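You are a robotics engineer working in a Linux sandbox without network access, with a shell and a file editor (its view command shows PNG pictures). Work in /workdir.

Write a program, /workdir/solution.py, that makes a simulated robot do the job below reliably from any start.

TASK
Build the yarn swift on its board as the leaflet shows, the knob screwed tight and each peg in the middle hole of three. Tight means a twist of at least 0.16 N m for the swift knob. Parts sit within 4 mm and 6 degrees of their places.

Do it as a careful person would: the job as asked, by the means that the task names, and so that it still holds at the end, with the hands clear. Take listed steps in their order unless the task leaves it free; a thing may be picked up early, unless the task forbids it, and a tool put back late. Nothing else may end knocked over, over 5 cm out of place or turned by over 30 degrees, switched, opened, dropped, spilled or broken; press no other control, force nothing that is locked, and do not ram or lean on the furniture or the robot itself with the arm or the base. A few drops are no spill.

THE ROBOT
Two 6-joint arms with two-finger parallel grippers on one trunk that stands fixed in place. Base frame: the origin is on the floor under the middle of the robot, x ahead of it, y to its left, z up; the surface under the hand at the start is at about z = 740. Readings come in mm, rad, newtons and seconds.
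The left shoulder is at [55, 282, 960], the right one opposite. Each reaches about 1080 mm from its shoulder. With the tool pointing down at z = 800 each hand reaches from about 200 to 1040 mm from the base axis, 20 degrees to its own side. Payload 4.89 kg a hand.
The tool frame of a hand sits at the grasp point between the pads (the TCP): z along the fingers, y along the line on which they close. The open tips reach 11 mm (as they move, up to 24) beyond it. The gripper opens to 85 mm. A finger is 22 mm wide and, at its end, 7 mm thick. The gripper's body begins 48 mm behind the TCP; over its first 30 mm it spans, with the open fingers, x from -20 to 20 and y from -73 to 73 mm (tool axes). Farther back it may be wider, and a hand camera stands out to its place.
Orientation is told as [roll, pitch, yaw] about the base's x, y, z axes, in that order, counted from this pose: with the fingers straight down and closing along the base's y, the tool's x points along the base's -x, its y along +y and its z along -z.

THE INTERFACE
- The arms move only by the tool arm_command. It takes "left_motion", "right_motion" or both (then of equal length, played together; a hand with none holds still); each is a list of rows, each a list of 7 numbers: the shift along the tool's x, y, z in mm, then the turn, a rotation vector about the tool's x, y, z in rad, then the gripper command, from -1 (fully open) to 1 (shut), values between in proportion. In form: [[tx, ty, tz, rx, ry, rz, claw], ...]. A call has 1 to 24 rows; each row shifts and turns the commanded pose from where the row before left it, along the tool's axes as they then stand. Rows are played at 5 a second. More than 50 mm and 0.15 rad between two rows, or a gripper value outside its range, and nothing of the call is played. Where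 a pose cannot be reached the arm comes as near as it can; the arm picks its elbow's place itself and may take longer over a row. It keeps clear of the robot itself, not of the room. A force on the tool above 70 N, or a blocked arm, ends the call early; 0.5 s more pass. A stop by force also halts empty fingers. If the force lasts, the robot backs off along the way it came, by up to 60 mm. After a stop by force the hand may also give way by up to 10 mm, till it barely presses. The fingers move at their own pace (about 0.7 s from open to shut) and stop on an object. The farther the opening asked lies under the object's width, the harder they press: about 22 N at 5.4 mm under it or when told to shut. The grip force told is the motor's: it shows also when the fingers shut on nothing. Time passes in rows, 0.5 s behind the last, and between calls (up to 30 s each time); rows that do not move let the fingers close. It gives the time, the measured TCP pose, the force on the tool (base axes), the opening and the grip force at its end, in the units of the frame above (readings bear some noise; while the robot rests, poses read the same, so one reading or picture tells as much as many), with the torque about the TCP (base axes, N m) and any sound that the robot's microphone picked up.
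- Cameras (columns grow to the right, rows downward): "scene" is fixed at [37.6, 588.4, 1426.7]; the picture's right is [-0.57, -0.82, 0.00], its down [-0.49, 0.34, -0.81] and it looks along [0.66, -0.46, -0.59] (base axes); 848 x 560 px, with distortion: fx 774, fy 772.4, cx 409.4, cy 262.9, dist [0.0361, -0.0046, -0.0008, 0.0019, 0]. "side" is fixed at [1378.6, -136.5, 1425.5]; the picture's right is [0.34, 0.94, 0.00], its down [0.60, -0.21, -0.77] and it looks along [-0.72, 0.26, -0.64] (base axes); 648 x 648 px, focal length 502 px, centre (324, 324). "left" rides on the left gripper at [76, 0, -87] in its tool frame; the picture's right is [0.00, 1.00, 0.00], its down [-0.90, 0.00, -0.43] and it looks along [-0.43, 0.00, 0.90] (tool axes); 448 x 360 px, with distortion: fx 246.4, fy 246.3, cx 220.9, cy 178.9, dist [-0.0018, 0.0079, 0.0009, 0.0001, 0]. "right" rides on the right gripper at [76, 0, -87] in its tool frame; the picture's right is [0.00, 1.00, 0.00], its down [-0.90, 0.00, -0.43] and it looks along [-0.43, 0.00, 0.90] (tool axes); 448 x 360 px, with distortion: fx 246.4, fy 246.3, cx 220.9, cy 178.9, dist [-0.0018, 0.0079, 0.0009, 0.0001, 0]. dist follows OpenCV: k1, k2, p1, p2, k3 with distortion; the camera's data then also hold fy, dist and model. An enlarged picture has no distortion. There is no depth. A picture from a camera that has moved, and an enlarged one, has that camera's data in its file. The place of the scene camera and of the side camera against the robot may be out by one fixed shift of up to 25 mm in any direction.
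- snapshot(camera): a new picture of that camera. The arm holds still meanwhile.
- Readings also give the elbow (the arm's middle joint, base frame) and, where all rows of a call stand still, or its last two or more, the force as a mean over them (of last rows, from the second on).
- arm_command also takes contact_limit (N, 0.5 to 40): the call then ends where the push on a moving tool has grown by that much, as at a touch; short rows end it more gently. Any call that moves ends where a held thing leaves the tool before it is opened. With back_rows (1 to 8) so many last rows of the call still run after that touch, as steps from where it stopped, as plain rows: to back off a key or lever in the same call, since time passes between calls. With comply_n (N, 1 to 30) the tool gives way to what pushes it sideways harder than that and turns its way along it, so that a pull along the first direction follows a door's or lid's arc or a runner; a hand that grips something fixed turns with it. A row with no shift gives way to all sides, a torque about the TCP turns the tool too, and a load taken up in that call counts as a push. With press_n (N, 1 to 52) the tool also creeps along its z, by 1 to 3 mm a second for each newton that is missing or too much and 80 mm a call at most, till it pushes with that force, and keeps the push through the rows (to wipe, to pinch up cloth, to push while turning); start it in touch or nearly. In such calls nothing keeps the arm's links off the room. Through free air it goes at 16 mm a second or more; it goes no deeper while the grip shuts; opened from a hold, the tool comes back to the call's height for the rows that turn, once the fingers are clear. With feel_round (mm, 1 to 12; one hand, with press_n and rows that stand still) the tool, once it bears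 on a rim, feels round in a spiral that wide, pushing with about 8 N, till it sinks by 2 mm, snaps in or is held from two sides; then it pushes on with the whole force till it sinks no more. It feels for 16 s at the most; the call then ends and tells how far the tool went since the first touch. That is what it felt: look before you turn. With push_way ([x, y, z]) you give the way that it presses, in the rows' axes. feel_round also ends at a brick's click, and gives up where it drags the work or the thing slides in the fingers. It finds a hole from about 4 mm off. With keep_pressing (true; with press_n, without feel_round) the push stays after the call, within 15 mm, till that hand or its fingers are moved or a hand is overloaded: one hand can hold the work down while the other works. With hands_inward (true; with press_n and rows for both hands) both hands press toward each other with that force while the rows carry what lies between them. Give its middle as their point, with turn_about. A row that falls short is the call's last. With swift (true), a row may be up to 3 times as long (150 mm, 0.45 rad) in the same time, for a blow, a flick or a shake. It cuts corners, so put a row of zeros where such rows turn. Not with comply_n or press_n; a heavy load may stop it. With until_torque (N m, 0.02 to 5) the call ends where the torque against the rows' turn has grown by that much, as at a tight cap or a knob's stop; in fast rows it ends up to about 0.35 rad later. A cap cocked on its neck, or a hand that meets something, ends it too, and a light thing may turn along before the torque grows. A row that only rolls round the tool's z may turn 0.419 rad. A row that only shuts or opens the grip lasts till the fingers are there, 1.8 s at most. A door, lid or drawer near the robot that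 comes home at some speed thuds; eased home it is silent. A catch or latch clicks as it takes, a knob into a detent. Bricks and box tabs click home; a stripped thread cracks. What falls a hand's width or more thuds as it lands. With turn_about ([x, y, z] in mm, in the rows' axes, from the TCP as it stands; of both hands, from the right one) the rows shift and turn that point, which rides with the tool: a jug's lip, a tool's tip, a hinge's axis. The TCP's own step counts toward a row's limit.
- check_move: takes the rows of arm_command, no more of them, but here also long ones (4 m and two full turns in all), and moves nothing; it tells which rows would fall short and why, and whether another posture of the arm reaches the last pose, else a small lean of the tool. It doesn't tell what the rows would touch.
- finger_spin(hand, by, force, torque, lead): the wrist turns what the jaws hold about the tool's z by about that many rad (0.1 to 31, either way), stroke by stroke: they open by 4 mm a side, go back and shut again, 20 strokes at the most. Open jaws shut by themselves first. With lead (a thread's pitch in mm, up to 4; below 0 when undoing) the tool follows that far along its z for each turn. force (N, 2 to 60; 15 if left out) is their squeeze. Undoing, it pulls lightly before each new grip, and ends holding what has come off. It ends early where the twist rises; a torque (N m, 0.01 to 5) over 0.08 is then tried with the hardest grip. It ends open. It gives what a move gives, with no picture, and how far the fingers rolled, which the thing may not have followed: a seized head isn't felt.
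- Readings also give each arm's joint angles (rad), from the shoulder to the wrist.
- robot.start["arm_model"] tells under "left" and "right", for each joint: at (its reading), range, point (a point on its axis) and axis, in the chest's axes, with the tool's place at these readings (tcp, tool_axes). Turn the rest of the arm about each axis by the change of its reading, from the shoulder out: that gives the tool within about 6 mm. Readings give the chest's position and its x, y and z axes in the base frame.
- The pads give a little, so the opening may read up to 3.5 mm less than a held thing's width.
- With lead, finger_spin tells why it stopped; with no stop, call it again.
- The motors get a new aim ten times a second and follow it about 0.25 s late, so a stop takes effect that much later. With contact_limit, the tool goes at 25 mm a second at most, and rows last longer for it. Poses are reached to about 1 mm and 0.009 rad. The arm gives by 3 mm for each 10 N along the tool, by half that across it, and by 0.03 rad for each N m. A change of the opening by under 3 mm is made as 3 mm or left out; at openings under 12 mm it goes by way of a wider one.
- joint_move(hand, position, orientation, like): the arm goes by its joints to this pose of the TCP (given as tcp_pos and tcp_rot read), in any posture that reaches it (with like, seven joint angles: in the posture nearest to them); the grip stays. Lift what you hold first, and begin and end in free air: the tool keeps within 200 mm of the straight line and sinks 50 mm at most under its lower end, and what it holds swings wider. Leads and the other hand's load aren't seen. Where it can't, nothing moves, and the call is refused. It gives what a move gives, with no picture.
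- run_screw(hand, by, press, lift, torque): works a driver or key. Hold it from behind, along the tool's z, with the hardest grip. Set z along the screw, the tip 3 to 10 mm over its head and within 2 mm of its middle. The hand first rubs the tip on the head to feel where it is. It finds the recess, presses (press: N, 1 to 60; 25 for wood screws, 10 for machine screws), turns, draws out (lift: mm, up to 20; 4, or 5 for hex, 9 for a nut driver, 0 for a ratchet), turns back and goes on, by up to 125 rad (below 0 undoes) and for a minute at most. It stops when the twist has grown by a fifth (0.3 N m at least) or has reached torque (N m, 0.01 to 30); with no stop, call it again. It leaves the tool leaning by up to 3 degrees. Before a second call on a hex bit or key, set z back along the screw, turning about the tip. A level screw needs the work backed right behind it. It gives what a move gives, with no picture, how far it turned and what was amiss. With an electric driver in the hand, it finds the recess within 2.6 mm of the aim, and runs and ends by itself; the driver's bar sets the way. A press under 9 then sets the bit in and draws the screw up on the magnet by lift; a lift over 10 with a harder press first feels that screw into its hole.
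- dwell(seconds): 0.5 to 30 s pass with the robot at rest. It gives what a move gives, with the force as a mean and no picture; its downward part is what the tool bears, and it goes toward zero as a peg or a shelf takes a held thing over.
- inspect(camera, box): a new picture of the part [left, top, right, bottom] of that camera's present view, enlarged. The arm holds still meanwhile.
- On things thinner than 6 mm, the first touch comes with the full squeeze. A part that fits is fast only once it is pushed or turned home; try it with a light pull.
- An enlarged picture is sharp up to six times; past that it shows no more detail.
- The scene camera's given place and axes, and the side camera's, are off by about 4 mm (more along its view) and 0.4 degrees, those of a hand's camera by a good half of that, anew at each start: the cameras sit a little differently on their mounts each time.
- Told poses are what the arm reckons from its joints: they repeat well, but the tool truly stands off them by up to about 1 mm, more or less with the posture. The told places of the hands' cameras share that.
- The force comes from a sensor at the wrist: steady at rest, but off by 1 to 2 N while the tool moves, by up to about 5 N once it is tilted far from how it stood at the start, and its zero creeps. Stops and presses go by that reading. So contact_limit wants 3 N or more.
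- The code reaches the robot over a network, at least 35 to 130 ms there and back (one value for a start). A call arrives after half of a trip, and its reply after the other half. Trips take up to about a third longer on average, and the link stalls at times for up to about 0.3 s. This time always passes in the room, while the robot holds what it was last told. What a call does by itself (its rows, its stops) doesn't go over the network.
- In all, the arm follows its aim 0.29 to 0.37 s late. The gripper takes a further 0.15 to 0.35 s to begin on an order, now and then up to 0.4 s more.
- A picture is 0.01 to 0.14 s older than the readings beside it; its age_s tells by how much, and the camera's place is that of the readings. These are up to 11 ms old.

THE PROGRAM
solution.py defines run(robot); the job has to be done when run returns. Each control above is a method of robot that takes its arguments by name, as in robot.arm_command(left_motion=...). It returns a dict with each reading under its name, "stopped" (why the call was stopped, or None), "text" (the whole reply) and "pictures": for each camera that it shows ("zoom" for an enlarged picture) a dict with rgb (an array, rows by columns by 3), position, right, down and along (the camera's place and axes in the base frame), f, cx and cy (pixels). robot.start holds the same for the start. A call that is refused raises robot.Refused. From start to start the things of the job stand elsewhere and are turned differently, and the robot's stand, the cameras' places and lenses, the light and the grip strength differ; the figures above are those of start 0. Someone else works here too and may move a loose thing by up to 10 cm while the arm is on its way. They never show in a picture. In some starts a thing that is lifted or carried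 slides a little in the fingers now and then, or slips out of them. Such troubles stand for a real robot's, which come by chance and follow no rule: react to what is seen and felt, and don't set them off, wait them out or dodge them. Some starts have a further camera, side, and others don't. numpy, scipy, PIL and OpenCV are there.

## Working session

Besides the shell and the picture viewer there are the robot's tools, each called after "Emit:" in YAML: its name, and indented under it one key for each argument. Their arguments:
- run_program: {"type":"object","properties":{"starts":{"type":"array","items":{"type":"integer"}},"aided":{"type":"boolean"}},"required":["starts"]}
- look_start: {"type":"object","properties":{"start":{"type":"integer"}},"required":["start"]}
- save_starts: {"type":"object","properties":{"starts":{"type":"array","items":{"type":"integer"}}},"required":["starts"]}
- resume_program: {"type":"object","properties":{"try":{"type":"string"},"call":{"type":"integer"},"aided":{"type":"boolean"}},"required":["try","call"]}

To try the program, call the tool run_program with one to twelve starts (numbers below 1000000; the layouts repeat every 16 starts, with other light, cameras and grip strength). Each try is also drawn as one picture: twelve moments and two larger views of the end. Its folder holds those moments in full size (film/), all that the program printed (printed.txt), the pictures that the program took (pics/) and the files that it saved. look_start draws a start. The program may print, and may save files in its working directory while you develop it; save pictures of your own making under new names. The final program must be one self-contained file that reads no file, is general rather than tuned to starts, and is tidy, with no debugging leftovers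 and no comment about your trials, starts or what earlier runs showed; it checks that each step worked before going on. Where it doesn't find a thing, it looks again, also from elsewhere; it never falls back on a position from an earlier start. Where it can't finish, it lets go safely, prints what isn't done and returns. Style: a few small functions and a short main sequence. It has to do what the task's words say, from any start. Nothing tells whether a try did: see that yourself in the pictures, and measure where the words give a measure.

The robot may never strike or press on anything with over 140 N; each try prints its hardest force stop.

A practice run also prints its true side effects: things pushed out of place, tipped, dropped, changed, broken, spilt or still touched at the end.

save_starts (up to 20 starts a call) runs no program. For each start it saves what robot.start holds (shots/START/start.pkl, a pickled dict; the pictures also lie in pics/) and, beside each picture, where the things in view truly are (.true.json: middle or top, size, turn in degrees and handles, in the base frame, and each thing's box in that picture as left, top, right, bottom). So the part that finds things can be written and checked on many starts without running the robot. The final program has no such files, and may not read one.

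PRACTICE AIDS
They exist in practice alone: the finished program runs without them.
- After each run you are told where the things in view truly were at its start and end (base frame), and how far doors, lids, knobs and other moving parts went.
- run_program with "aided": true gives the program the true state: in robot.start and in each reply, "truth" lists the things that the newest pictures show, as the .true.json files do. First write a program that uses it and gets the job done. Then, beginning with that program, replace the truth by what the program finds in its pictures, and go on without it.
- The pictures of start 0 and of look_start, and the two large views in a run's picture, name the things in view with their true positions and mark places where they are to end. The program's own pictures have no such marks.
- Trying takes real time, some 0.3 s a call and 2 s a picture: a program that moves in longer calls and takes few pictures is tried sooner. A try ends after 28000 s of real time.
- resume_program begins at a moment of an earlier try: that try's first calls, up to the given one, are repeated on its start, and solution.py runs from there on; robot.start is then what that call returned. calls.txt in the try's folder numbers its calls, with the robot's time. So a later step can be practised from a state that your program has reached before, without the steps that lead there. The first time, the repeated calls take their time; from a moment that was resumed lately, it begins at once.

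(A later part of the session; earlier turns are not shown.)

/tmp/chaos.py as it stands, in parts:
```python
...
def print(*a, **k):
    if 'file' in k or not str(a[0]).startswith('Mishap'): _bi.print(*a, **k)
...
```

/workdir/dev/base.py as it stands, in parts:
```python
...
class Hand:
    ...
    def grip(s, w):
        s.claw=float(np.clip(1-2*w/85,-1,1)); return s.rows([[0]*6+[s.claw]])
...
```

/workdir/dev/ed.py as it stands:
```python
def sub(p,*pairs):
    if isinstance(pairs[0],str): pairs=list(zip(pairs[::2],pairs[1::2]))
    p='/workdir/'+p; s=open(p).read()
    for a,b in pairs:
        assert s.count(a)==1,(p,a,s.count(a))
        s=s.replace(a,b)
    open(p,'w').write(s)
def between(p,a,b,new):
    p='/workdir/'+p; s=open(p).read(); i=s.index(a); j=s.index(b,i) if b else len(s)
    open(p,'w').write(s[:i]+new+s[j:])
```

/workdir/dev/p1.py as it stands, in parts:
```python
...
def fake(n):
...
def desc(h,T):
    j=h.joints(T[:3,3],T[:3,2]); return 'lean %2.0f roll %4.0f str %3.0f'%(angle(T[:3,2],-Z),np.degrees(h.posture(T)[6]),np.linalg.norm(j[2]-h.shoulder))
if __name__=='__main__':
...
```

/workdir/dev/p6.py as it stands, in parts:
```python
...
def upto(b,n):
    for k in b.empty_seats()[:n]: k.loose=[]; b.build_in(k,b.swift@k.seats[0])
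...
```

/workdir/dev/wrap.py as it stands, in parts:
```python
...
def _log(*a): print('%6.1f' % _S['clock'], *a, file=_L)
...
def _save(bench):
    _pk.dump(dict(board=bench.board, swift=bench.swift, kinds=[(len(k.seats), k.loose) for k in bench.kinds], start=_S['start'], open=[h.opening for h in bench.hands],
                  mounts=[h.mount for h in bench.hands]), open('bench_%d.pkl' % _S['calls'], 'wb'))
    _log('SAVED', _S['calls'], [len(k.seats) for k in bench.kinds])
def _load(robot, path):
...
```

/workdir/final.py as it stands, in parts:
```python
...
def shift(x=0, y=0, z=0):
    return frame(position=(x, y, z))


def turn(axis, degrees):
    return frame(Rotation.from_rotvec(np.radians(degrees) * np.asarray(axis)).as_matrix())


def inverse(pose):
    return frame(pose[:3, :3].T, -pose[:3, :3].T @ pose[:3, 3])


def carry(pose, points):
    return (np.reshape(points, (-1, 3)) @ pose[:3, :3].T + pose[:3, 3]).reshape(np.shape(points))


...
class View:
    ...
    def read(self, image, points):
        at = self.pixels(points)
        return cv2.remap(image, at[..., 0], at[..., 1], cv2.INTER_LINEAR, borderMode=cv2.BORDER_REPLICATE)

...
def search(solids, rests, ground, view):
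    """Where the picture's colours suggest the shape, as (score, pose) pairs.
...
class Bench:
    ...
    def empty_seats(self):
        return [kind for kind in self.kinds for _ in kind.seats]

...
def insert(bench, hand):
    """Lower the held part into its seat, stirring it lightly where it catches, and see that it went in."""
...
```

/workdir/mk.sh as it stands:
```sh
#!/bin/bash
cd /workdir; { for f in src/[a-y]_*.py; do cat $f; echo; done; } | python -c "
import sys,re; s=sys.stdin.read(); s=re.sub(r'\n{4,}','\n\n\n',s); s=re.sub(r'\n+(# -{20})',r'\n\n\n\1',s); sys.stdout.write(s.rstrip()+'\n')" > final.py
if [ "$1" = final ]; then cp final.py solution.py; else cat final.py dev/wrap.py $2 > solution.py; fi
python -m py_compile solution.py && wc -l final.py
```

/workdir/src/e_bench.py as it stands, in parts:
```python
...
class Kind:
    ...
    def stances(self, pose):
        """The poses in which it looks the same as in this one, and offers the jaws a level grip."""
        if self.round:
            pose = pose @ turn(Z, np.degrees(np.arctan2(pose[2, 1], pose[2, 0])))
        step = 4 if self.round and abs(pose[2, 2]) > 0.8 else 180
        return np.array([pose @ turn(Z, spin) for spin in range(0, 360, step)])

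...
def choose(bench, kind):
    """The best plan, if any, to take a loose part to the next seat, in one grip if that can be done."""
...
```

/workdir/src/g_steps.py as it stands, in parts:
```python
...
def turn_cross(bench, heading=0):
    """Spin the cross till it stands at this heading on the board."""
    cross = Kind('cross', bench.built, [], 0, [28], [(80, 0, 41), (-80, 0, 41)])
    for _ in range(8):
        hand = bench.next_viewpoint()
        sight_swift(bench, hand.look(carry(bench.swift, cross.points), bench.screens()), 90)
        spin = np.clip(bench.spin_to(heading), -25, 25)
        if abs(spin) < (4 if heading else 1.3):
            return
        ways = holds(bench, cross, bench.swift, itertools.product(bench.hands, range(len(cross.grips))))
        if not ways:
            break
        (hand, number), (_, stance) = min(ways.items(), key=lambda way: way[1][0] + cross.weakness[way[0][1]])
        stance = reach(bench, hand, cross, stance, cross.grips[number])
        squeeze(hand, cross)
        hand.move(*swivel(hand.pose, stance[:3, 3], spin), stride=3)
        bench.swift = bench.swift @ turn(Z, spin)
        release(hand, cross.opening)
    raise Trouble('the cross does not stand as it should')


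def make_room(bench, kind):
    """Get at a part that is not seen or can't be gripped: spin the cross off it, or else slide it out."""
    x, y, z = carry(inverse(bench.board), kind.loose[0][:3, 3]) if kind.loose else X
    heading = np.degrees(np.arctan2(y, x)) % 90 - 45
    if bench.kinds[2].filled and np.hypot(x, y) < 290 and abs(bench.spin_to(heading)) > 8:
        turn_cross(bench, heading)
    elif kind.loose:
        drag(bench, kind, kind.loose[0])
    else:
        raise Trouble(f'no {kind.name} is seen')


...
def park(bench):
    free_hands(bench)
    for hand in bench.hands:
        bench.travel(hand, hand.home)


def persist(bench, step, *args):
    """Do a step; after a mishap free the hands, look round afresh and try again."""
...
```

```bash
cd /workdir; python dev/drops.py 028 | cut -c1-600
```

```text
028_start1 
  196 knob at [ 62 -213 113] > [ 68 -247 13]/64/-132 | r-15 
  242 knob at [ 39 -140 105] > [ 208 -147 3]/180/-29 | r150 set_down | r-45 put tighten | r-25 
  630 peg at [ 29 -149 114] > [ 81 -169 7]/89/117 | r-25 put [685 stopped in row 22 (right hand): the held thing left the tool; the comm] | 685 !the right hand was stopped on its way | l-35 put | l0 
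  775 peg at [ 1 209 115] > [ 17 219 7]/89/46 | r-90 set_down | r-45 put turn_cross | l-90 set_down | r-45 
  1087 peg at [-140 149 178] > [-138 125 7]/89/-4 | r90 set_down | r-45 put drag drag | r65 set_down | r0 
  1312 peg at [-138 -151 113] > [-138 -151 43]/0/-154 | r0 put turn_cross 
028_start5 
  195 knob at [ 17 -47 113] >  drag | 210 !the knob lies where no hand can get at it drag | 267 !the knob lies where no hand can get at it | GAVE UP 
028_start7 
  188 knob at [ 79 -183 112] > [ 81 -189 15]/0/-150 | r0 | 246 !the knob is not where it should be drag | r-90 set_down | r-45 
  431 knob at [-130 -137 111] > [-137 -138 14]/66/123 | r-45 put tighten | r-35 
  729 peg at [ -25 -216 114] > [-283 -366 -745]/89/22 | r-35 put | l0 
  959 peg at [-13 174 115] > [-283 -366 -745]/89/22 [-90 176 7]/89/-77 | l0 put turn_cross | r-45 | 1353 !the jaws missed the peg | r-35 
  1533 peg at [-66 52 148] > [-155 114 7]/89/-115 [-283 -366 -745]/89/22 turn_cross | r90 set_down | r0 put | r90 | 2111 !the peg is not where it should be turn_cross | 2496 !no peg is seen | 2646 !no peg is seen | GAVE UP turn_cross 
028_start10 
  168 knob at [ 59 -188 113] > [ 64 -195 16]/0/-177 | r0 
  225 knob at [ 40 -122 113] > [ 44 -134 16]/0/-169 | r0 put tighten | r-15 
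  538 peg at [ -3 -190 115] > [ 40 -207 8]/89/-50 | r-15 put | l0 
  627 peg at [-40 223 114] > [-49 191 8]/89/19 | l0 put | r90 set_down | r0 
  776 peg at [ -41 -150 113] > [-82 -86 8]/89/-62 turn_cross | r-65 set_down | r0 put turn_cross | 995 !the cross does not stand as it should drag drag drag | r-90 set_down | r-65 set_down [1185 stopped in row 13 (right hand): the held thing left the tool; the comm] | 1185 !the right hand was stopped on its way | r115 set_down | r-45 
  1263 peg at [-157 -70 147] > [-126 -104 8]/89/158 | r-45 put turn_cross 
028_start12 
  203 knob at [ 19 -66 113] > [295 -59 3]/66/-173 drag drag drag drag drag drag | 663 !the knob is not in its place drag drag drag drag drag drag | 1271 !the knob lies where no hand can get at it drag drag drag | 1484 !the knob lies where no hand can get at it | GAVE UP 
028_start13 
  159 knob at [ 82 -112 113] > [ 89 -123 16]/0/-24 | r0 
  209 knob at [ 65 -89 93] > [ 76 -106 16]/0/-37 | r0 put tighten | r0 
  490 peg at [ -25 -216 115] > [ 7 -246 8]/89/83 | r-5 put | l0 
  594 peg at [-35 211 115] > [-33 172 8]/89/-166 | l0 put turn_cross | l-65 set_down | r0 
  808 peg at [-171 -11 133] > [-180 1 44]/0/-58 | r0 put | r-65 set_down | r0 
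  934 peg at [-134 -52 114] > [-136 -22 8]/89/-165 | l90 set_down | l0 put turn_cross 
```

```bash
cd /workdir && awk '$1>=195 && $1<=212' runs/028_start5/log.txt | grep -E "fit|LANDED|slide|!" | sed -E 's/ +/ /g' | cut -c1-150 | tail -6; cat > dev/p9.py <<'E'
from p6 import *
n=int(sys.argv[1]); out=''
for ki,done,tilt,z,spots in ((3,3,66,2.3,((295,-100),(220,-230))),(4,7,89,-3.4,((260,-100),(135,-130)))):
  for xy in spots:
    for yaw in range(0,360,45) if ki==3 else range(0,180,45):
        b=fake(n); upto(b,done); k=b.kinds[ki]; k.loose=[b.board@shift(*xy,z)@turn(Z,yaw)@turn(Y,tilt)]; t=time.time(); p=choose(b,k)
        out+=' %s(%.0fs)'%('%.0f'%p.cost if p else '--',time.time()-t)
    print(n,k.name,xy,out); out=''
E
export OMP_NUM_THREADS=1 OPENBLAS_NUM_THREADS=1; cd dev; (python p9.py 12 > /tmp/a.txt 2>&1 &  python p9.py 14 > /tmp/b.txt 2>&1; wait); cat /tmp/a.txt /tmp/b.txt; cd ..; python - <<'E'
import sys; sys.path.insert(0,'dev')
from ed import *
between('src/e_bench.py','    def stances','    def nearest_stance','''    def stances(self, pose):
        """The poses in which it looks the same as in this one, and offers the jaws a nearly level grip."""
        if not self.round:
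            return np.array([pose, pose @ turn(Z, 180)])
        pose = pose @ turn(Z, np.degrees(np.arctan2(pose[2, 1], pose[2, 0])))
        poses = np.array([pose @ turn(Z, spin) for spin in range(0, 360, 4 if abs(pose[2, 2]) > 0.8 else 15)])
        return poses[abs(poses[:, 2, 1]) < 0.6]

''')
E
cd dev; echo; (python p9.py 12 > /tmp/a.txt 2>&1 &  python p9.py 14 > /tmp/b.txt 2>&1; wait); cat /tmp/a.txt /tmp/b.txt
```

```text
 210.4 > choose_slide knob
 210.4 slide [-60. 0. 0.]
 210.4 ! drag the knob lies where no hand can get at it
 210.4 ! make_room the knob lies where no hand can get at it
 210.4 ! install the knob lies where no hand can get at it
 210.4 ! MISHAP the knob lies where no hand can get at it
12 knob (295, -100)  --(1s) 15(9s) --(1s) --(1s) 12(8s) 8(0s) --(1s) --(1s)
12 knob (220, -230)  12(9s) 12(11s) 14(11s) 8(0s) 11(10s) 8(0s) 8(0s) 12(8s)
12 peg (260, -100)  --(0s) 18(2s) --(0s) --(0s)
12 peg (135, -130)  13(2s) 14(3s) --(0s) --(0s)
14 knob (295, -100)  --(1s) --(1s) --(1s) --(1s) --(1s) --(1s) --(1s) --(1s)
14 knob (220, -230)  13(6s) 13(10s) --(0s) 8(0s) 12(7s) 8(0s) --(0s) 15(8s)
14 peg (260, -100)  --(1s) --(0s) --(0s) --(0s)
14 peg (135, -130)  --(0s) 16(3s) --(0s) --(0s)

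12 knob (295, -100)  --(1s) 15(20s) --(0s) 17(17s) 10(0s) 8(0s) 17(16s) --(0s)
12 knob (220, -230)  12(14s) 12(16s) 9(0s) 8(0s) 10(0s) 8(0s) 8(0s) 12(19s)
12 peg (260, -100)  --(0s) 18(2s) --(0s) 29(3s)
12 peg (135, -130)  13(4s) 14(6s) --(1s) --(1s)
14 knob (295, -100)  --(0s) --(0s) --(0s) --(0s) --(0s) --(0s) --(0s) --(0s)
14 knob (220, -230)  13(12s) 13(14s) 15(20s) 8(0s) 10(0s) 8(0s) 10(0s) 14(17s)
14 peg (260, -100)  --(0s) --(0s) --(0s) --(0s)
14 peg (135, -130)  --(0s) 16(3s) --(0s) --(1s)
```

```bash
cd /workdir/dev && export OMP_NUM_THREADS=1 OPENBLAS_NUM_THREADS=1; sed -i "s/return 'lean %2.0f roll %4.0f str %3.0f'%(angle(T\[:3,2\],-Z),/return 'lean %2.0f ytilt %2.0f roll %4.0f str %3.0f'%(angle(T[:3,2],-Z),np.degrees(np.arcsin(abs(T[2,1]))),/" p1.py; (python p1.py 0 2 > /tmp/a.txt 2>&1 &  python p1.py 11 14 > /tmp/b.txt 2>&1; wait); cat /tmp/a.txt /tmp/b.txt | grep -E "^L|!!|knob|Error" | sed -E 's/ +/ /g' | cut -c1-190
```

```text
L 0 [755. 10. 752.]
 knob r cost 12.4 inlean -90 depth 13 x -10 | lean 24 ytilt 0 roll -5 str 710 | lean 24 ytilt 0 roll 16 str 427 | 22 17 top 861 12.7s VIA [-140. -150. 14.25] tilt 66
 knob r cost 6.5 inlean -45 depth 13 x -7 | lean 21 ytilt 0 roll 12 str 606 | lean 45 ytilt 0 roll -9 str 553 | 11 17 top 872 0.4s 
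L 2 [905. 60. 752.]
 knob r cost 21.1 inlean -135 depth 1 x -16 | lean 45 ytilt 0 roll 151 str 814 | lean 35 ytilt 0 roll -85 str 616 | 37 42 top 881 2.6s VIA [-140. -150. 17.67] tilt 100
 knob r cost 7.6 inlean -45 depth 13 x -7 | lean 21 ytilt 0 roll -67 str 716 | lean 45 ytilt 0 roll -6 str 711 | 13 19 top 873 0.2s 
L 11 [755. 110. 752.]
 knob l cost 15.9 inlean 150 depth 6 x 9 | lean 30 ytilt 0 roll 5 str 778 | lean 50 ytilt 0 roll 22 str 673 | 14 25 top 880 17.5s VIA [-140. 150. 17.67] tilt 100
 knob l cost 6.3 inlean -35 depth 13 x -6 | lean 31 ytilt 0 roll -131 str 351 | lean 35 ytilt 0 roll 6 str 520 | 28 26 top 872 0.5s 
L 14 [805. -40. 752.]
 knob r cost 13.0 inlean -90 depth 6 x -17 | lean 23 ytilt 0 roll 17 str 752 | lean 24 ytilt 0 roll 10 str 446 | 13 16 top 866 10.8s VIA [-140. -150. 14.25] tilt 66
 knob r cost 6.7 inlean -45 depth 13 x -7 | lean 21 ytilt 0 roll 7 str 636 | lean 45 ytilt 0 roll -9 str 573 | 11 17 top 872 0.2s 
```

```bash
cd /workdir && for r in 028_start1 028_start7 028_start10 028_start13; do echo $r; grep -A400 "> tighten" runs/$r/log.txt | grep -m1 -B0 -E "knob 0.[0-9]+ \[.* 81[0-9]\.[0-9]?\]" | sed -E 's/ +/ /g' | cut -c1-150; grep -E "twist" runs/$r/log.txt | tail -1; grep -E "fit.* base.*true" runs/$r/log.txt | sed -E 's/.*true tilt/tilt/' | sort | uniq -c | sort -k5 | awk '{print $5}' | sort -u | tr '\n' ' '; echo; done; grep -l -i -E "crack|thud" runs/02[2-8]*/log.txt | head; grep -h -i -o -E "(crack|thud|click)[^']*" runs/022*/log.txt | sort | uniq -c
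```

```text
028_start1
 610.4 fit#92 knob 0.84 [804. -40.6 818.8] tilt 0.7 hd -0.1 moved [ 0.4 -0.2 -0.2] err [ 0. -0.6 -0.2] true tilt 0 yaw 46.0
 605.7   twist 0.27
-90.0 
028_start7
 712.0 fit#128 knob 0.84 [854.5 -40.6 818.5] tilt 0.9 hd -0.2 moved [ 0.5 -0.1 -0.6] err [-0.5 -0.6 -0.5] true tilt 0 yaw 171.0
 707.8   twist 0.26
-90.0 
028_start10
 519.0 fit#83 knob 0.82 [805.7 -89. 818.4] tilt 0.3 hd -0.5 moved [ 2.2 0.9 -0.5] err [-0.3 1. -0.6] true tilt 0 yaw -153.0
 514.2   twist 0.27
-90.0 
028_start13
 470.9 fit#59 knob 0.84 [705.9 -39.6 819.3] tilt 1.1 hd -0.0 moved [ 0.9 0.7 -0.6] err [-0.1 -0.6 0.3] true tilt 0 yaw 29.0
 466.1   twist 0.31
-88.0 -90.0 
runs/022_start108/log.txt
runs/023_start10/log.txt
runs/023_start13/log.txt
runs/023_start3/log.txt
runs/023_start5/log.txt
runs/025_start10/log.txt
runs/025_start15/log.txt
runs/025_start4/log.txt
runs/025_start6/log.txt
runs/026_start12/log.txt
      1 thud
```

View /workdir/start0/pics/000_scene.png

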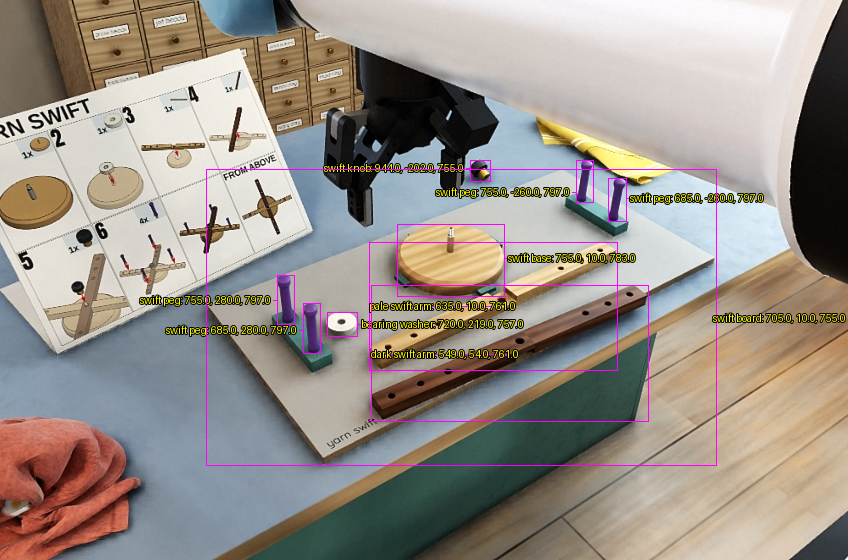

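```bash
cd /workdir && for d in runs/022* runs/028_start1 runs/028_start10 runs/028_start13; do echo -n "$(basename $d): "; awk '/> (square_up|turn_cross)/{n=0; delete a} /fit.* base/{a[n++]=$0} END{for(i=0;i<n;i++){s=a[i]; match(s,/hd -?[0-9.]+/); h=substr(s,RSTART+3,RLENGTH-3); match(s,/pale \[.*/); printf "%s %s | ", h, substr(s,RSTART+5,RLENGTH)}; print ""}' $d/log.txt; done; grep -h -m2 "fit.* base" runs/022*/log.txt | sed -E 's/.*hd (-?[0-9.]+).*/\1/' | paste - - | tr '\n' ';'
```

```text
022_start100: 0.0 [(-90.0, 0)] | 
022_start101: -0.4 [(-91.0, 0)] | 
022_start104: 0.0 [(-90.0, 0)] | 
022_start105: -0.3 [(-90.0, 0)] | 
022_start106: -0.6 [(-91.0, 0)] | 
022_start107: 0.5 [(-89.0, 0)] | 
022_start108: 0.0 [(-90.0, 0)] | 
022_start110: 0.8  | 
022_start111: -0.8 [(-90.0, 0)] | 
022_start96: -0.6 [(-91.0, 0)] | 
022_start98: 0.3  | 
022_start99: -0.5 [(-90.0, 0)] | 
028_start1: 17.0 [(-73.0, 0)] | 17.0 [(-73.0, 0)] | 1.3 [(-88.0, 0)] | 
028_start10: -4.4 [(-95.0, 0)] | -4.5 [(-95.0, 0)] | -0.8 [(-91.0, 0)] | 
028_start13: -32.8  | -32.9 [(-122.0, 0)] | -8.8 [(-99.0, 0)] | -8.7 [(-99.0, 0)] | -1.3 [(-91.0, 0)] | 
-0.2	-0.2;0.3	0.3;0.0	-0.1;0.1	0.1;0.1	0.1;0.0	-0.0;0.1	0.0;0.4	0.4;-0.0	0.0;0.4	0.3;-0.1	-0.2;-0.0	-0.0;
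```

```bash
cd /workdir && python - <<'E'
import sys; sys.path.insert(0,'dev')
from ed import *
sub('src/g_steps.py',"(4 if heading else 1.3)","(4 if heading else 0.7)","x, y, z = carry(inverse(bench.board), kind.loose","x, y, _ = carry(inverse(bench.board), kind.loose")
E
cat > dev/spin.py <<'E'
def _run(robot):
    bench = _load(robot, '022_start101')
    for kind in bench.empty_seats(): persist(bench, install, kind)
    for heading in (6, -6, 20, -30, 5, -5):
        persist(bench, turn_cross); _log('! SQUARE', [t['centre'][:2] for t in robot.snapshot(camera='scene')['truth'] if 'peg' in t['name'] or 'knob' in t['name']])
        turn_cross(bench, heading)
    persist(bench, turn_cross); park(bench)
E
./mk.sh x dev/spin.py; grep SAVED runs/022_start101/log.txt | tail -1
```

```text
1327 final.py
 486.9 SAVED 240 [0, 0, 0, 0, 1]
```

Emit:
resume_program:
  try: "022_start101"
  call: 240
  aided: true

```text
start 101: the program ran to its end; ended at 1233 s after 344 calls; force stops 0; side effects: none; picture: runs/029_start101/film.png
truly, at the start (base frame, mm): bearing washer middle [796.0, 209.0, 757.0], turned 100.0 degrees; pale swift arm middle [735.0, 10.0, 761.0], turned -90.0 degrees; dark swift arm middle [675.0, 10.0, 761.0], turned -90.0 degrees; swift peg middle [785.0, 280.0, 797.0], turned -90.0 degrees; swift peg middle [855.0, 280.0, 797.0], turned -90.0 degrees; swift peg middle [785.0, -260.0, 797.0], turned -90.0 degrees; swift peg middle [855.0, -260.0, 797.0], turned -90.0 degrees; swift knob middle [957.0, -269.0, 768.0], turned 87.0 degrees; swift board middle [805.0, 10.0, 755.0], turned -90.0 degrees; swift base middle [855.0, 10.0, 783.0], turned -90.0 degrees
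truly, at the end (base frame, mm): bearing washer middle [856.0, 10.0, 779.0], turned 23.0 degrees; pale swift arm middle [857.0, 10.0, 793.0], turned -90.0 degrees; dark swift arm middle [856.0, 10.0, 793.0], turned 1.0 degrees; swift peg middle [1006.0, 13.0, 829.0], turned -104.0 degrees; swift peg middle [855.0, 160.0, 829.0], turned -94.0 degrees; swift peg middle [858.0, -140.0, 829.0], turned -83.0 degrees; swift peg middle [706.0, 8.0, 829.0], turned -73.0 degrees; swift knob middle [857.0, 10.0, 819.0], turned 118.0 degrees
from /workdir/runs/022_start101/bench_240.pkl off 0.1
clock 1233 real 763 pics 58
```

```bash
cd /workdir && d=$(ls -d runs/029*); awk '/> turn_cross/{printf "\nturn: "; on=1} on&&/fit.* base/{match($0,/hd -?[0-9.]+/); printf "%s ", substr($0,RSTART+3,RLENGTH-3)} /^ *[0-9.]+ !/{printf "%s", $0}' $d/log.txt | cut -c1-220; echo; awk '/> turn_cross/{on=1} on' $d/log.txt | grep cmd | python -c "
import sys,re,numpy as np
print('max force',max(np.linalg.norm(np.array(re.search(r' f \[([^\]]*)\]',l).group(1).split(','),float)) for l in sys.stdin))"
```

```text
turn: -0.3  524.5 ! SQUARE [[1006.0, 8.0], [858.0, 160.0], [854.0, -141.0], [706.0, 11.0], [856.0, 10.0]]
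turn: -0.5 -0.2 6.1 
turn: 5.9 6.6 1.5 1.6 0.2  629.2 ! SQUARE [[1006.0, 10.0], [854.0, 160.0], [858.0, -140.0], [706.0, 11.0], [856.0, 10.0]]
turn: 0.4 0.5 -5.7 
turn: -5.1 -5.4 -1.1 -0.6 0.9  733.3 ! SQUARE [[1006.0, 12.0], [856.0, 160.0], [857.0, -140.0], [707.0, 7.0], [856.0, 10.0]]
turn: 0.7 0.9 19.8 
turn: 20.1 19.7 1.7 1.4 0.9  843.1 ! SQUARE [[1007.0, 9.0], [854.0, 159.0], [859.0, -141.0], [707.0, 10.0], [857.0, 9.0]]
turn: 0.7 0.8 -24.1 -24.0 -29.6 
turn: -29.3 -29.3 -5.6 -5.4 -0.1  978.1 ! SQUARE [[1007.0, 12.0], [858.0, 160.0], [856.0, -140.0], [707.0, 8.0], [857.0, 10.0]]
turn: 0.5 0.4 5.0 
turn: 5.1 4.7 1.2 0.9 1.5 1.1 0.7 1116.4 ! SQUARE [[1007.0, 8.0], [855.0, 160.0], [859.0, -141.0], [707.0, 11.0], [857.0, 10.0]]
turn: 0.4 0.5 -4.8 
turn: -4.8 -4.6 -0.5 -0.4 0.8 

max force 2.7440845468024486
```

```bash
cd /workdir && ./mk.sh final && awk 'length>120{print FILENAME": "FNR": "length}' final.py; python - <<'E'
import ast,re,collections
s=open('/workdir/final.py').read(); t=ast.parse(s)
names=collections.Counter(re.findall(r'[A-Za-z_]\w*',s))
defs=[n.name for n in ast.walk(t) if isinstance(n,(ast.FunctionDef,ast.ClassDef))]+[x.id for n in t.body if isinstance(n,ast.Assign) for tg in n.targets for x in ast.walk(tg) if isinstance(x,ast.Name)]
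print('unused',[d for d in defs if names[d]<2])
for f in ast.walk(t):
    if isinstance(f,ast.FunctionDef):
        st={n.id for n in ast.walk(f) if isinstance(n,ast.Name) and isinstance(n.ctx,ast.Store)}|{a.arg for a in f.args.args}
        ld={n.id for n in ast.walk(f) if isinstance(n,ast.Name) and isinstance(n.ctx,ast.Load)}
        if st-ld-{'_','self'}: print(f.name,st-ld-{'_','self'})
L=sorted(((f.end_lineno-f.lineno+1,f.name) for f in ast.walk(t) if isinstance(f,ast.FunctionDef)),reverse=True); print(len(L),L[:8])
attrs=set(re.findall(r'self\.(\w+)',s)); print('attrs once',[a for a in attrs if len(re.findall(r'\.'+a+r'\b',s))<2])
print(re.findall(r'open\(|pickle|truth|import \w+',s))
E
grep -n "#" final.py; grep -n "print" final.py
```

```text
1327 final.py
unused []
131 [(29, 'search'), (23, 'holds'), (22, 'survey'), (22, 'fit'), (21, 'fit_arm'), (20, 'outline'), (20, 'install'), (20, 'edges')]
attrs once []
['import collections', 'import contextlib', 'import functools', 'import itertools', 'import cv2', 'import numpy', 'import ConvexHull', 'import Rotation']
24:# ---------------------------------------------------------------- poses
78:# ---------------------------------------------------------------- shapes
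153:# The loose parts, about their middles, standing as they do in the finished swift.
164:# The base and its board, about the foot of the spindle's axis, x away from the robot.
221:# ---------------------------------------------------------------- seeing
380:# ---------------------------------------------------------------- the hands
520:# ---------------------------------------------------------------- the bench
671:# ---------------------------------------------------------------- choosing a grip
812:# ---------------------------------------------------------------- finding things
1001:# ---------------------------------------------------------------- handling parts
1282:# ---------------------------------------------------------------- the job
1311:            print(f'Mishap: {trouble}.')
1323:        print('The yarn swift is built.')
1325:        print('Not done:', ', '.join(kind.name for kind in bench.empty_seats()) or 'squaring the cross')
```

Emit:
run_program:
  starts: [3020,3021,3022,3023,3024,3025,3026,3027,3030,3032,3034,3035]
  aided: false

```text
start 3020: the program ran to its end; ended at 703 s after 347 calls; force stops 0; side effects: none; picture: runs/030_start3020/film.png
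truly, at the start (base frame, mm): bearing washer middle [764.0, 91.0, 757.0], turned 161.0 degrees; pale swift arm middle [635.0, -40.0, 761.0], turned -90.0 degrees; dark swift arm middle [575.0, -40.0, 761.0], turned -90.0 degrees; swift peg middle [685.0, 230.0, 797.0], turned -90.0 degrees; swift peg middle [755.0, 230.0, 797.0], turned -90.0 degrees; swift peg middle [685.0, -310.0, 797.0], turned -90.0 degrees; swift peg middle [755.0, -310.0, 797.0], turned -90.0 degrees; swift knob middle [833.0, -304.0, 768.0], turned 77.0 degrees; swift base middle [755.0, -40.0, 783.0], turned -90.0 degrees; swift board middle [705.0, -40.0, 755.0], turned -90.0 degrees
truly, at the end (base frame, mm): bearing washer middle [756.0, -41.0, 779.0], turned 101.0 degrees; pale swift arm middle [757.0, -41.0, 793.0], turned -89.0 degrees; dark swift arm middle [757.0, -41.0, 793.0], turned 1.0 degrees; swift peg middle [755.0, 109.0, 829.0], turned -101.0 degrees; swift peg middle [607.0, -42.0, 829.0], turned 52.0 degrees; swift peg middle [907.0, -39.0, 829.0], turned -110.0 degrees; swift peg middle [759.0, -191.0, 829.0], turned -84.0 degrees; swift knob middle [757.0, -41.0, 819.0], turned 108.0 degrees; orange t-shirt middle [681.0, 578.0, 772.0], its own corners (two of the hem, then the upper outer ends) [[686.0, 499.0, 741.0], [677.0, 571.0, 741.0], [779.0, 627.0, 741.0], [604.0, 523.0, 741.0]], the middle of its top edge [703.0, 662.0, 745.0], 20% lying open
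Mishap: the right hand was stopped on its way.
Mishap: the left hand was stopped on its way.
The yarn swift is built.

start 3021: the program ran to its end; ended at 591 s after 290 calls; force stops 0; side effects: none; picture: runs/030_start3021/film.png
truly, at the start (base frame, mm): bearing washer middle [724.0, 94.0, 757.0], turned -38.0 degrees; pale swift arm middle [585.0, -40.0, 761.0], turned -90.0 degrees; dark swift arm middle [525.0, -40.0, 761.0], turned -90.0 degrees; swift peg middle [635.0, 230.0, 797.0], turned -90.0 degrees; swift peg middle [705.0, 230.0, 797.0], turned -90.0 degrees; swift peg middle [635.0, -310.0, 797.0], turned -90.0 degrees; swift peg middle [705.0, -310.0, 797.0], turned -90.0 degrees; swift knob middle [807.0, -180.0, 768.0], turned -34.0 degrees; swift board middle [655.0, -40.0, 755.0], turned -90.0 degrees; swift base middle [705.0, -40.0, 783.0], turned -90.0 degrees; leaflet middle [1029.0, 217.0, 873.0], turned -103.0 degrees; orange t-shirt middle [631.0, 578.0, 772.0], its own corners (two of the hem, then the upper outer ends) [[636.0, 499.0, 741.0], [627.0, 571.0, 741.0], [729.0, 627.0, 741.0], [554.0, 523.0, 741.0]], the middle of its top edge [653.0, 662.0, 745.0], 20% lying open
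truly, at the end (base frame, mm): bearing washer middle [707.0, -41.0, 779.0], turned -39.0 degrees; pale swift arm middle [707.0, -41.0, 793.0], turned -90.0 degrees; dark swift arm middle [707.0, -41.0, 793.0], turned 180.0 degrees; swift peg middle [707.0, 109.0, 829.0], turned -102.0 degrees; swift peg middle [557.0, -40.0, 829.0], turned -115.0 degrees; swift peg middle [857.0, -41.0, 829.0], turned -107.0 degrees; swift peg middle [706.0, -191.0, 829.0], turned -79.0 degrees; swift knob middle [707.0, -40.0, 819.0], turned -5.0 degrees; orange t-shirt middle [631.0, 578.0, 772.0], its own corners (two of the hem, then the upper outer ends) [[636.0, 499.0, 741.0], [627.0, 571.0, 741.0], [729.0, 627.0, 741.0], [554.0, 523.0, 741.0]], the middle of its top edge [653.0, 662.0, 745.0], 20% lying open
Mishap: the jaws missed the washer.
The yarn swift is built.

start 3022: the program ran to its end; ended at 670 s after 337 calls; force stops 0; side effects: none; picture: runs/030_start3022/film.png
truly, at the start (base frame, mm): bearing washer middle [798.0, 109.0, 757.0], turned -46.0 degrees; pale swift arm middle [685.0, -40.0, 761.0], turned -90.0 degrees; dark swift arm middle [625.0, -40.0, 761.0], turned -90.0 degrees; swift peg middle [735.0, 230.0, 797.0], turned -90.0 degrees; swift peg middle [805.0, 230.0, 797.0], turned -90.0 degrees; swift peg middle [735.0, -310.0, 797.0], turned -90.0 degrees; swift peg middle [805.0, -310.0, 797.0], turned -90.0 degrees; swift knob middle [970.0, -177.0, 754.0], turned 63.0 degrees; swift board middle [755.0, -40.0, 755.0], turned -90.0 degrees; swift base middle [805.0, -40.0, 783.0], turned -90.0 degrees; orange t-shirt middle [731.0, 578.0, 772.0], its own corners (two of the hem, then the upper outer ends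) [[736.0, 499.0, 741.0], [727.0, 571.0, 741.0], [829.0, 627.0, 741.0], [654.0, 523.0, 741.0]], the middle of its top edge [753.0, 662.0, 745.0], 20% lying open
truly, at the end (base frame, mm): bearing washer middle [806.0, -40.0, 779.0], turned -104.0 degrees; pale swift arm middle [806.0, -40.0, 793.0], turned -90.0 degrees; dark swift arm middle [806.0, -40.0, 793.0], turned -180.0 degrees; swift peg middle [805.0, 110.0, 829.0], turned -92.0 degrees; swift peg middle [656.0, -40.0, 829.0], turned -117.0 degrees; swift peg middle [956.0, -39.0, 829.0], turned -72.0 degrees; swift peg middle [806.0, -190.0, 829.0], turned -81.0 degrees; swift knob middle [806.0, -40.0, 819.0], turned 62.0 degrees
The yarn swift is built.

start 3023: the program ran to its end; ended at 554 s after 261 calls; force stops 0; side effects: none; picture: runs/030_start3023/film.png
truly, at the start (base frame, mm): bearing washer middle [873.0, 259.0, 757.0], turned -41.0 degrees; pale swift arm middle [735.0, 60.0, 761.0], turned -90.0 degrees; dark swift arm middle [675.0, 60.0, 761.0], turned -90.0 degrees; swift peg middle [785.0, 330.0, 797.0], turned -90.0 degrees; swift peg middle [855.0, 330.0, 797.0], turned -90.0 degrees; swift peg middle [785.0, -210.0, 797.0], turned -90.0 degrees; swift peg middle [855.0, -210.0, 797.0], turned -90.0 degrees; swift knob middle [960.0, -103.0, 768.0], turned 47.0 degrees; swift board middle [805.0, 60.0, 755.0], turned -90.0 degrees; orange t-shirt middle [781.0, 678.0, 772.0], its own corners (two of the hem, then the upper outer ends) [[786.0, 599.0, 741.0], [777.0, 671.0, 741.0], [879.0, 727.0, 741.0], [704.0, 623.0, 741.0]], the middle of its top edge [803.0, 762.0, 745.0], 20% lying open; swift base middle [855.0, 60.0, 783.0], turned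 -90.0 degrees
truly, at the end (base frame, mm): bearing washer middle [853.0, 59.0, 779.0], turned -107.0 degrees; pale swift arm middle [854.0, 59.0, 793.0], turned -90.0 degrees; dark swift arm middle [853.0, 59.0, 793.0], turned 0.0 degrees; swift peg middle [1003.0, 59.0, 829.0], turned -104.0 degrees; swift peg middle [853.0, 209.0, 829.0], turned -110.0 degrees; swift peg middle [854.0, -91.0, 829.0], turned -85.0 degrees; swift peg middle [704.0, 59.0, 829.0], turned -72.0 degrees; swift knob middle [854.0, 59.0, 819.0], turned 69.0 degrees
The yarn swift is built.

start 3024: the program ran to its end; ended at 639 s after 314 calls; force stops 0; side effects: none; picture: runs/030_start3024/film.png
truly, at the start (base frame, mm): bearing washer middle [720.0, 219.0, 757.0], turned -146.0 degrees; pale swift arm middle [635.0, 10.0, 761.0], turned -90.0 degrees; dark swift arm middle [549.0, 54.0, 761.0], turned -94.0 degrees; swift peg middle [685.0, 280.0, 797.0], turned -90.0 degrees; swift peg middle [755.0, 280.0, 797.0], turned -90.0 degrees; swift peg middle [685.0, -260.0, 797.0], turned -90.0 degrees; swift peg middle [755.0, -260.0, 797.0], turned -90.0 degrees; swift knob middle [944.0, -202.0, 755.0], turned 121.0 degrees; swift board middle [705.0, 10.0, 755.0], turned -90.0 degrees; swift base middle [755.0, 10.0, 783.0], turned -90.0 degrees; leaflet middle [1019.0, 355.0, 873.0], turned -81.0 degrees; orange t-shirt middle [681.0, 628.0, 772.0], its own corners (two of the hem, then the upper outer ends) [[686.0, 549.0, 741.0], [677.0, 621.0, 741.0], [779.0, 677.0, 741.0], [604.0, 573.0, 741.0]], the middle of its top edge [703.0, 712.0, 745.0], 20% lying open
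truly, at the end (base frame, mm): bearing washer middle [755.0, 8.0, 779.0], turned 128.0 degrees; pale swift arm middle [756.0, 8.0, 793.0], turned -90.0 degrees; dark swift arm middle [756.0, 8.0, 793.0], turned 0.0 degrees; swift peg middle [906.0, 8.0, 829.0], turned -106.0 degrees; swift peg middle [756.0, 158.0, 829.0], turned -97.0 degrees; swift peg middle [606.0, 9.0, 829.0], turned -70.0 degrees; swift peg middle [755.0, -142.0, 829.0], turned -83.0 degrees; swift knob middle [756.0, 8.0, 819.0], turned 177.0 degrees
The yarn swift is built.

start 3025: the program ran to its end; ended at 1857 s after 834 calls; force stops 0; side effects: none; picture: runs/030_start3025/film.png
truly, at the start (base frame, mm): bearing washer middle [856.0, 93.0, 757.0], turned -56.0 degrees; pale swift arm middle [685.0, -40.0, 761.0], turned -90.0 degrees; dark swift arm middle [585.0, -60.0, 760.0], turned 95.0 degrees; swift peg middle [735.0, 230.0, 797.0], turned -90.0 degrees; swift peg middle [805.0, 230.0, 797.0], turned -90.0 degrees; swift peg middle [735.0, -310.0, 797.0], turned -90.0 degrees; swift peg middle [805.0, -310.0, 797.0], turned -90.0 degrees; swift knob middle [894.0, -345.0, 768.0], turned -118.0 degrees; swift board middle [755.0, -40.0, 755.0], turned -90.0 degrees; swift base middle [805.0, -40.0, 783.0], turned -90.0 degrees
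truly, at the end (base frame, mm): bearing washer middle [806.0, -40.0, 779.0], turned -89.0 degrees; pale swift arm middle [807.0, -40.0, 793.0], turned -90.0 degrees; dark swift arm middle [559.0, -65.0, 752.0], turned 109.0 degrees; swift peg middle [739.0, 230.0, 797.0], turned -90.0 degrees; swift peg middle [809.0, 230.0, 797.0], turned -90.0 degrees; swift peg middle [737.0, -310.0, 797.0], turned -90.0 degrees; swift peg middle [807.0, -310.0, 797.0], turned -90.0 degrees; swift knob middle [895.0, -346.0, 768.0], turned -118.0 degrees
Mishap: the jaws missed the dark arm.
Mishap: no dark arm is seen.
Mishap: no dark arm is seen.
Mishap: no dark arm is seen.
Mishap: no dark arm is seen.
Mishap: no dark arm is seen.
Mishap: no dark arm is seen.
Mishap: no dark arm is seen.
Not done: dark arm, knob, peg, peg, peg, peg

start 3026: the program ran to its end; ended at 703 s after 368 calls; force stops 0; side effects: none; picture: runs/030_start3026/film.png
truly, at the start (base frame, mm): bearing washer middle [921.0, 215.0, 757.0], turned 41.0 degrees; pale swift arm middle [785.0, 60.0, 761.0], turned -90.0 degrees; dark swift arm middle [725.0, 60.0, 761.0], turned -90.0 degrees; swift peg middle [835.0, 330.0, 797.0], turned -90.0 degrees; swift peg middle [905.0, 330.0, 797.0], turned -90.0 degrees; swift peg middle [835.0, -210.0, 797.0], turned -90.0 degrees; swift peg middle [905.0, -210.0, 797.0], turned -90.0 degrees; swift knob middle [1086.0, -133.0, 756.0], turned 102.0 degrees; swift board middle [855.0, 60.0, 755.0], turned -90.0 degrees; swift base middle [905.0, 60.0, 783.0], turned -90.0 degrees
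truly, at the end (base frame, mm): bearing washer middle [904.0, 61.0, 779.0], turned 14.0 degrees; pale swift arm middle [905.0, 61.0, 793.0], turned -90.0 degrees; dark swift arm middle [904.0, 61.0, 793.0], turned 0.0 degrees; swift peg middle [1055.0, 62.0, 829.0], turned -103.0 degrees; swift peg middle [903.0, 212.0, 829.0], turned -102.0 degrees; swift peg middle [906.0, -89.0, 829.0], turned -85.0 degrees; swift peg middle [754.0, 61.0, 829.0], turned -71.0 degrees; swift knob middle [905.0, 61.0, 819.0], turned 4.0 degrees
The yarn swift is built.

start 3027: the program ran to its end; ended at 522 s after 276 calls; force stops 0; side effects: none; picture: runs/030_start3027/film.png
truly, at the start (base frame, mm): bearing washer middle [735.0, 324.0, 757.0], turned -76.0 degrees; pale swift arm middle [635.0, 110.0, 761.0], turned -90.0 degrees; dark swift arm middle [575.0, 110.0, 761.0], turned -90.0 degrees; swift peg middle [685.0, 380.0, 797.0], turned -90.0 degrees; swift peg middle [755.0, 380.0, 797.0], turned -90.0 degrees; swift peg middle [685.0, -160.0, 797.0], turned -90.0 degrees; swift peg middle [755.0, -160.0, 797.0], turned -90.0 degrees; swift knob middle [830.0, -69.0, 768.0], turned 38.0 degrees; swift board middle [705.0, 110.0, 755.0], turned -90.0 degrees; swift base middle [755.0, 110.0, 783.0], turned -90.0 degrees; orange t-shirt middle [681.0, 728.0, 772.0], its own corners (two of the hem, then the upper outer ends) [[686.0, 649.0, 741.0], [677.0, 721.0, 741.0], [779.0, 777.0, 741.0], [604.0, 673.0, 741.0]], the middle of its top edge [703.0, 812.0, 745.0], 20% lying open
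truly, at the end (base frame, mm): bearing washer middle [756.0, 108.0, 779.0], turned -165.0 degrees; pale swift arm middle [756.0, 109.0, 793.0], turned -90.0 degrees; dark swift arm middle [756.0, 108.0, 793.0], turned -1.0 degrees; swift peg middle [906.0, 107.0, 829.0], turned -109.0 degrees; swift peg middle [756.0, 259.0, 829.0], turned -96.0 degrees; swift peg middle [755.0, -42.0, 829.0], turned -88.0 degrees; swift peg middle [606.0, 110.0, 829.0], turned -67.0 degrees; swift knob middle [756.0, 108.0, 819.0], turned 46.0 degrees
The yarn swift is built.

start 3030: the program ran to its end; ended at 623 s after 319 calls; force stops 0; side effects: none; picture: runs/030_start3030/film.png
truly, at the start (base frame, mm): bearing washer middle [864.0, 110.0, 757.0], turned 103.0 degrees; pale swift arm middle [735.0, -90.0, 761.0], turned -90.0 degrees; dark swift arm middle [646.0, -115.0, 761.0], turned 95.0 degrees; swift peg middle [785.0, 180.0, 797.0], turned -90.0 degrees; swift peg middle [855.0, 180.0, 797.0], turned -90.0 degrees; swift peg middle [785.0, -360.0, 797.0], turned -90.0 degrees; swift peg middle [855.0, -360.0, 797.0], turned -90.0 degrees; swift knob middle [948.0, -308.0, 768.0], turned 29.0 degrees; swift board middle [805.0, -90.0, 755.0], turned -90.0 degrees; orange t-shirt middle [781.0, 528.0, 772.0], its own corners (two of the hem, then the upper outer ends) [[785.0, 449.0, 741.0], [777.0, 521.0, 741.0], [879.0, 577.0, 741.0], [704.0, 473.0, 741.0]], the middle of its top edge [803.0, 612.0, 745.0], 20% lying open
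truly, at the end (base frame, mm): bearing washer middle [856.0, -92.0, 779.0], turned 43.0 degrees; pale swift arm middle [856.0, -92.0, 793.0], turned -89.0 degrees; dark swift arm middle [856.0, -92.0, 793.0], turned 0.0 degrees; swift peg middle [855.0, 58.0, 829.0], turned -93.0 degrees; swift peg middle [706.0, -92.0, 829.0], turned -109.0 degrees; swift peg middle [1006.0, -91.0, 829.0], turned -72.0 degrees; swift peg middle [857.0, -242.0, 829.0], turned -81.0 degrees; swift knob middle [856.0, -92.0, 819.0], turned 49.0 degrees
Mishap: the right hand was stopped on its way.
The yarn swift is built.

start 3032: the program ran to its end; ended at 610 s after 283 calls; force stops 0; side effects: none; picture: runs/030_start3032/film.png
truly, at the start (base frame, mm): bearing washer middle [797.0, 279.0, 757.0], turned -121.0 degrees; pale swift arm middle [735.0, 110.0, 761.0], turned -90.0 degrees; dark swift arm middle [675.0, 110.0, 761.0], turned -90.0 degrees; swift peg middle [785.0, 380.0, 797.0], turned -90.0 degrees; swift peg middle [855.0, 380.0, 797.0], turned -90.0 degrees; swift peg middle [785.0, -160.0, 797.0], turned -90.0 degrees; swift peg middle [855.0, -160.0, 797.0], turned -90.0 degrees; swift knob middle [995.0, -65.0, 756.0], turned 117.0 degrees; swift board middle [805.0, 110.0, 755.0], turned -90.0 degrees; swift base middle [855.0, 110.0, 783.0], turned -90.0 degrees; orange t-shirt middle [781.0, 728.0, 772.0], its own corners (two of the hem, then the upper outer ends) [[786.0, 649.0, 741.0], [777.0, 721.0, 741.0], [879.0, 777.0, 741.0], [704.0, 673.0, 741.0]], the middle of its top edge [803.0, 812.0, 745.0], 20% lying open
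truly, at the end (base frame, mm): bearing washer middle [854.0, 112.0, 779.0], turned -141.0 degrees; pale swift arm middle [855.0, 112.0, 793.0], turned -89.0 degrees; dark swift arm middle [855.0, 112.0, 793.0], turned 0.0 degrees; swift peg middle [1004.0, 113.0, 829.0], turned -107.0 degrees; swift peg middle [853.0, 262.0, 829.0], turned -107.0 degrees; swift peg middle [856.0, -38.0, 829.0], turned -79.0 degrees; swift peg middle [704.0, 111.0, 829.0], turned -69.0 degrees; swift knob middle [855.0, 112.0, 819.0], turned 137.0 degrees
The yarn swift is built.

start 3034: the program ran to its end; ended at 599 s after 298 calls; force stops 0; side effects: none; picture: runs/030_start3034/film.png
truly, at the start (base frame, mm): bearing washer middle [761.0, 53.0, 757.0], turned 121.0 degrees; pale swift arm middle [685.0, -90.0, 761.0], turned -90.0 degrees; dark swift arm middle [625.0, -90.0, 761.0], turned -90.0 degrees; swift peg middle [735.0, 180.0, 797.0], turned -90.0 degrees; swift peg middle [805.0, 180.0, 797.0], turned -90.0 degrees; swift peg middle [735.0, -360.0, 797.0], turned -90.0 degrees; swift peg middle [805.0, -360.0, 797.0], turned -90.0 degrees; swift knob middle [873.0, -311.0, 768.0], turned -168.0 degrees; swift board middle [755.0, -90.0, 755.0], turned -90.0 degrees; swift base middle [805.0, -90.0, 783.0], turned -90.0 degrees
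truly, at the end (base frame, mm): bearing washer middle [806.0, -90.0, 779.0], turned 91.0 degrees; pale swift arm middle [806.0, -91.0, 793.0], turned -90.0 degrees; dark swift arm middle [806.0, -91.0, 793.0], turned 0.0 degrees; swift peg middle [805.0, 59.0, 829.0], turned -98.0 degrees; swift peg middle [656.0, -92.0, 829.0], turned -107.0 degrees; swift peg middle [956.0, -90.0, 829.0], turned -84.0 degrees; swift peg middle [807.0, -241.0, 829.0], turned -75.0 degrees; swift knob middle [806.0, -90.0, 819.0], turned -142.0 degrees; orange t-shirt middle [731.0, 528.0, 772.0], its own corners (two of the hem, then the upper outer ends) [[735.0, 449.0, 741.0], [727.0, 521.0, 741.0], [829.0, 577.0, 741.0], [654.0, 473.0, 741.0]], the middle of its top edge [753.0, 612.0, 745.0], 20% lying open
Mishap: the right hand was stopped on its way.
The yarn swift is built.

start 3035: the program ran to its end; ended at 597 s after 311 calls; force stops 0; side effects: none; picture: runs/030_start3035/film.png
truly, at the start (base frame, mm): bearing washer middle [703.0, 240.0, 757.0], turned 111.0 degrees; pale swift arm middle [635.0, 110.0, 761.0], turned -90.0 degrees; dark swift arm middle [575.0, 110.0, 761.0], turned -90.0 degrees; swift peg middle [685.0, 380.0, 797.0], turned -90.0 degrees; swift peg middle [755.0, 380.0, 797.0], turned -90.0 degrees; swift peg middle [685.0, -160.0, 797.0], turned -90.0 degrees; swift peg middle [755.0, -160.0, 797.0], turned -90.0 degrees; swift knob middle [960.0, -25.0, 756.0], turned -159.0 degrees; orange t-shirt middle [681.0, 728.0, 772.0], its own corners (two of the hem, then the upper outer ends) [[686.0, 649.0, 741.0], [677.0, 721.0, 741.0], [779.0, 777.0, 741.0], [604.0, 673.0, 741.0]], the middle of its top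 edge [703.0, 812.0, 745.0], 20% lying open; swift board middle [705.0, 110.0, 755.0], turned -90.0 degrees; swift base middle [755.0, 110.0, 783.0], turned -90.0 degrees
truly, at the end (base frame, mm): bearing washer middle [756.0, 108.0, 779.0], turned 48.0 degrees; pale swift arm middle [756.0, 108.0, 793.0], turned -91.0 degrees; dark swift arm middle [756.0, 108.0, 793.0], turned 0.0 degrees; swift peg middle [906.0, 108.0, 829.0], turned -110.0 degrees; swift peg middle [757.0, 258.0, 829.0], turned -98.0 degrees; swift peg middle [754.0, -43.0, 829.0], turned -128.0 degrees; swift peg middle [606.0, 107.0, 829.0], turned -64.0 degrees; swift knob middle [756.0, 108.0, 819.0], turned 120.0 degrees
The yarn swift is built.
```

```bash
cd /workdir && ls runs/030_start3025/film; awk '$2>110 && $2<200' runs/030_start3025/calls.txt | tr '\n' ';' | cut -c1-1200; ./mk.sh x; cat > dev/stop.py <<'E'
_inst4 = install
def install(bench, kind):
    if kind.name == 'knob' or _S['clock'] > 420: _save(bench); raise KeyboardInterrupt
    return _inst4(bench, kind)
_run2 = _run
def _run(robot):
    try: _run2(robot)
    except KeyboardInterrupt: pass
E
./mk.sh x dev/stop.py
```

```text
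00_0s.png
01_49s.png
02_107s.png
03_166s.png
04_263s.png
05_408s.png
06_642s.png
07_839s.png
08_1045s.png
09_1231s.png
10_1512s.png
11_1857s.png
61 111.0 s inspect;62 112.2 s inspect;63 113.8 s inspect;64 115.1 s inspect;65 119.7 s arm_command;66 123.9 s arm_command;67 125.0 s arm_command;68 125.1 s inspect;69 126.8 s inspect;70 135.0 s arm_command;71 139.2 s arm_command;72 144.6 s arm_command;73 144.7 s inspect;74 145.8 s arm_command;75 148.2 s arm_command;76 149.7 s arm_command;77 151.6 s arm_command;78 156.8 s arm_command;79 156.9 s inspect;80 158.3 s arm_command;81 158.4 s inspect;82 163.8 s arm_command;83 163.9 s inspect;84 165.5 s arm_command;85 166.9 s arm_command;86 167.0 s inspect;87 170.3 s arm_command;88 175.9 s arm_command;89 181.0 s arm_command;90 181.1 s inspect;91 182.3 s arm_command;92 184.5 s arm_command;93 186.0 s arm_command;94 187.9 s arm_command;95 191.9 s arm_command;96 192.0 s inspect;97 193.5 s arm_command;98 193.6 s inspect;99 198.0 s arm_command;100 198.1 s inspect;101 199.9 s arm_command;
1327 final.py
1327 final.py
```

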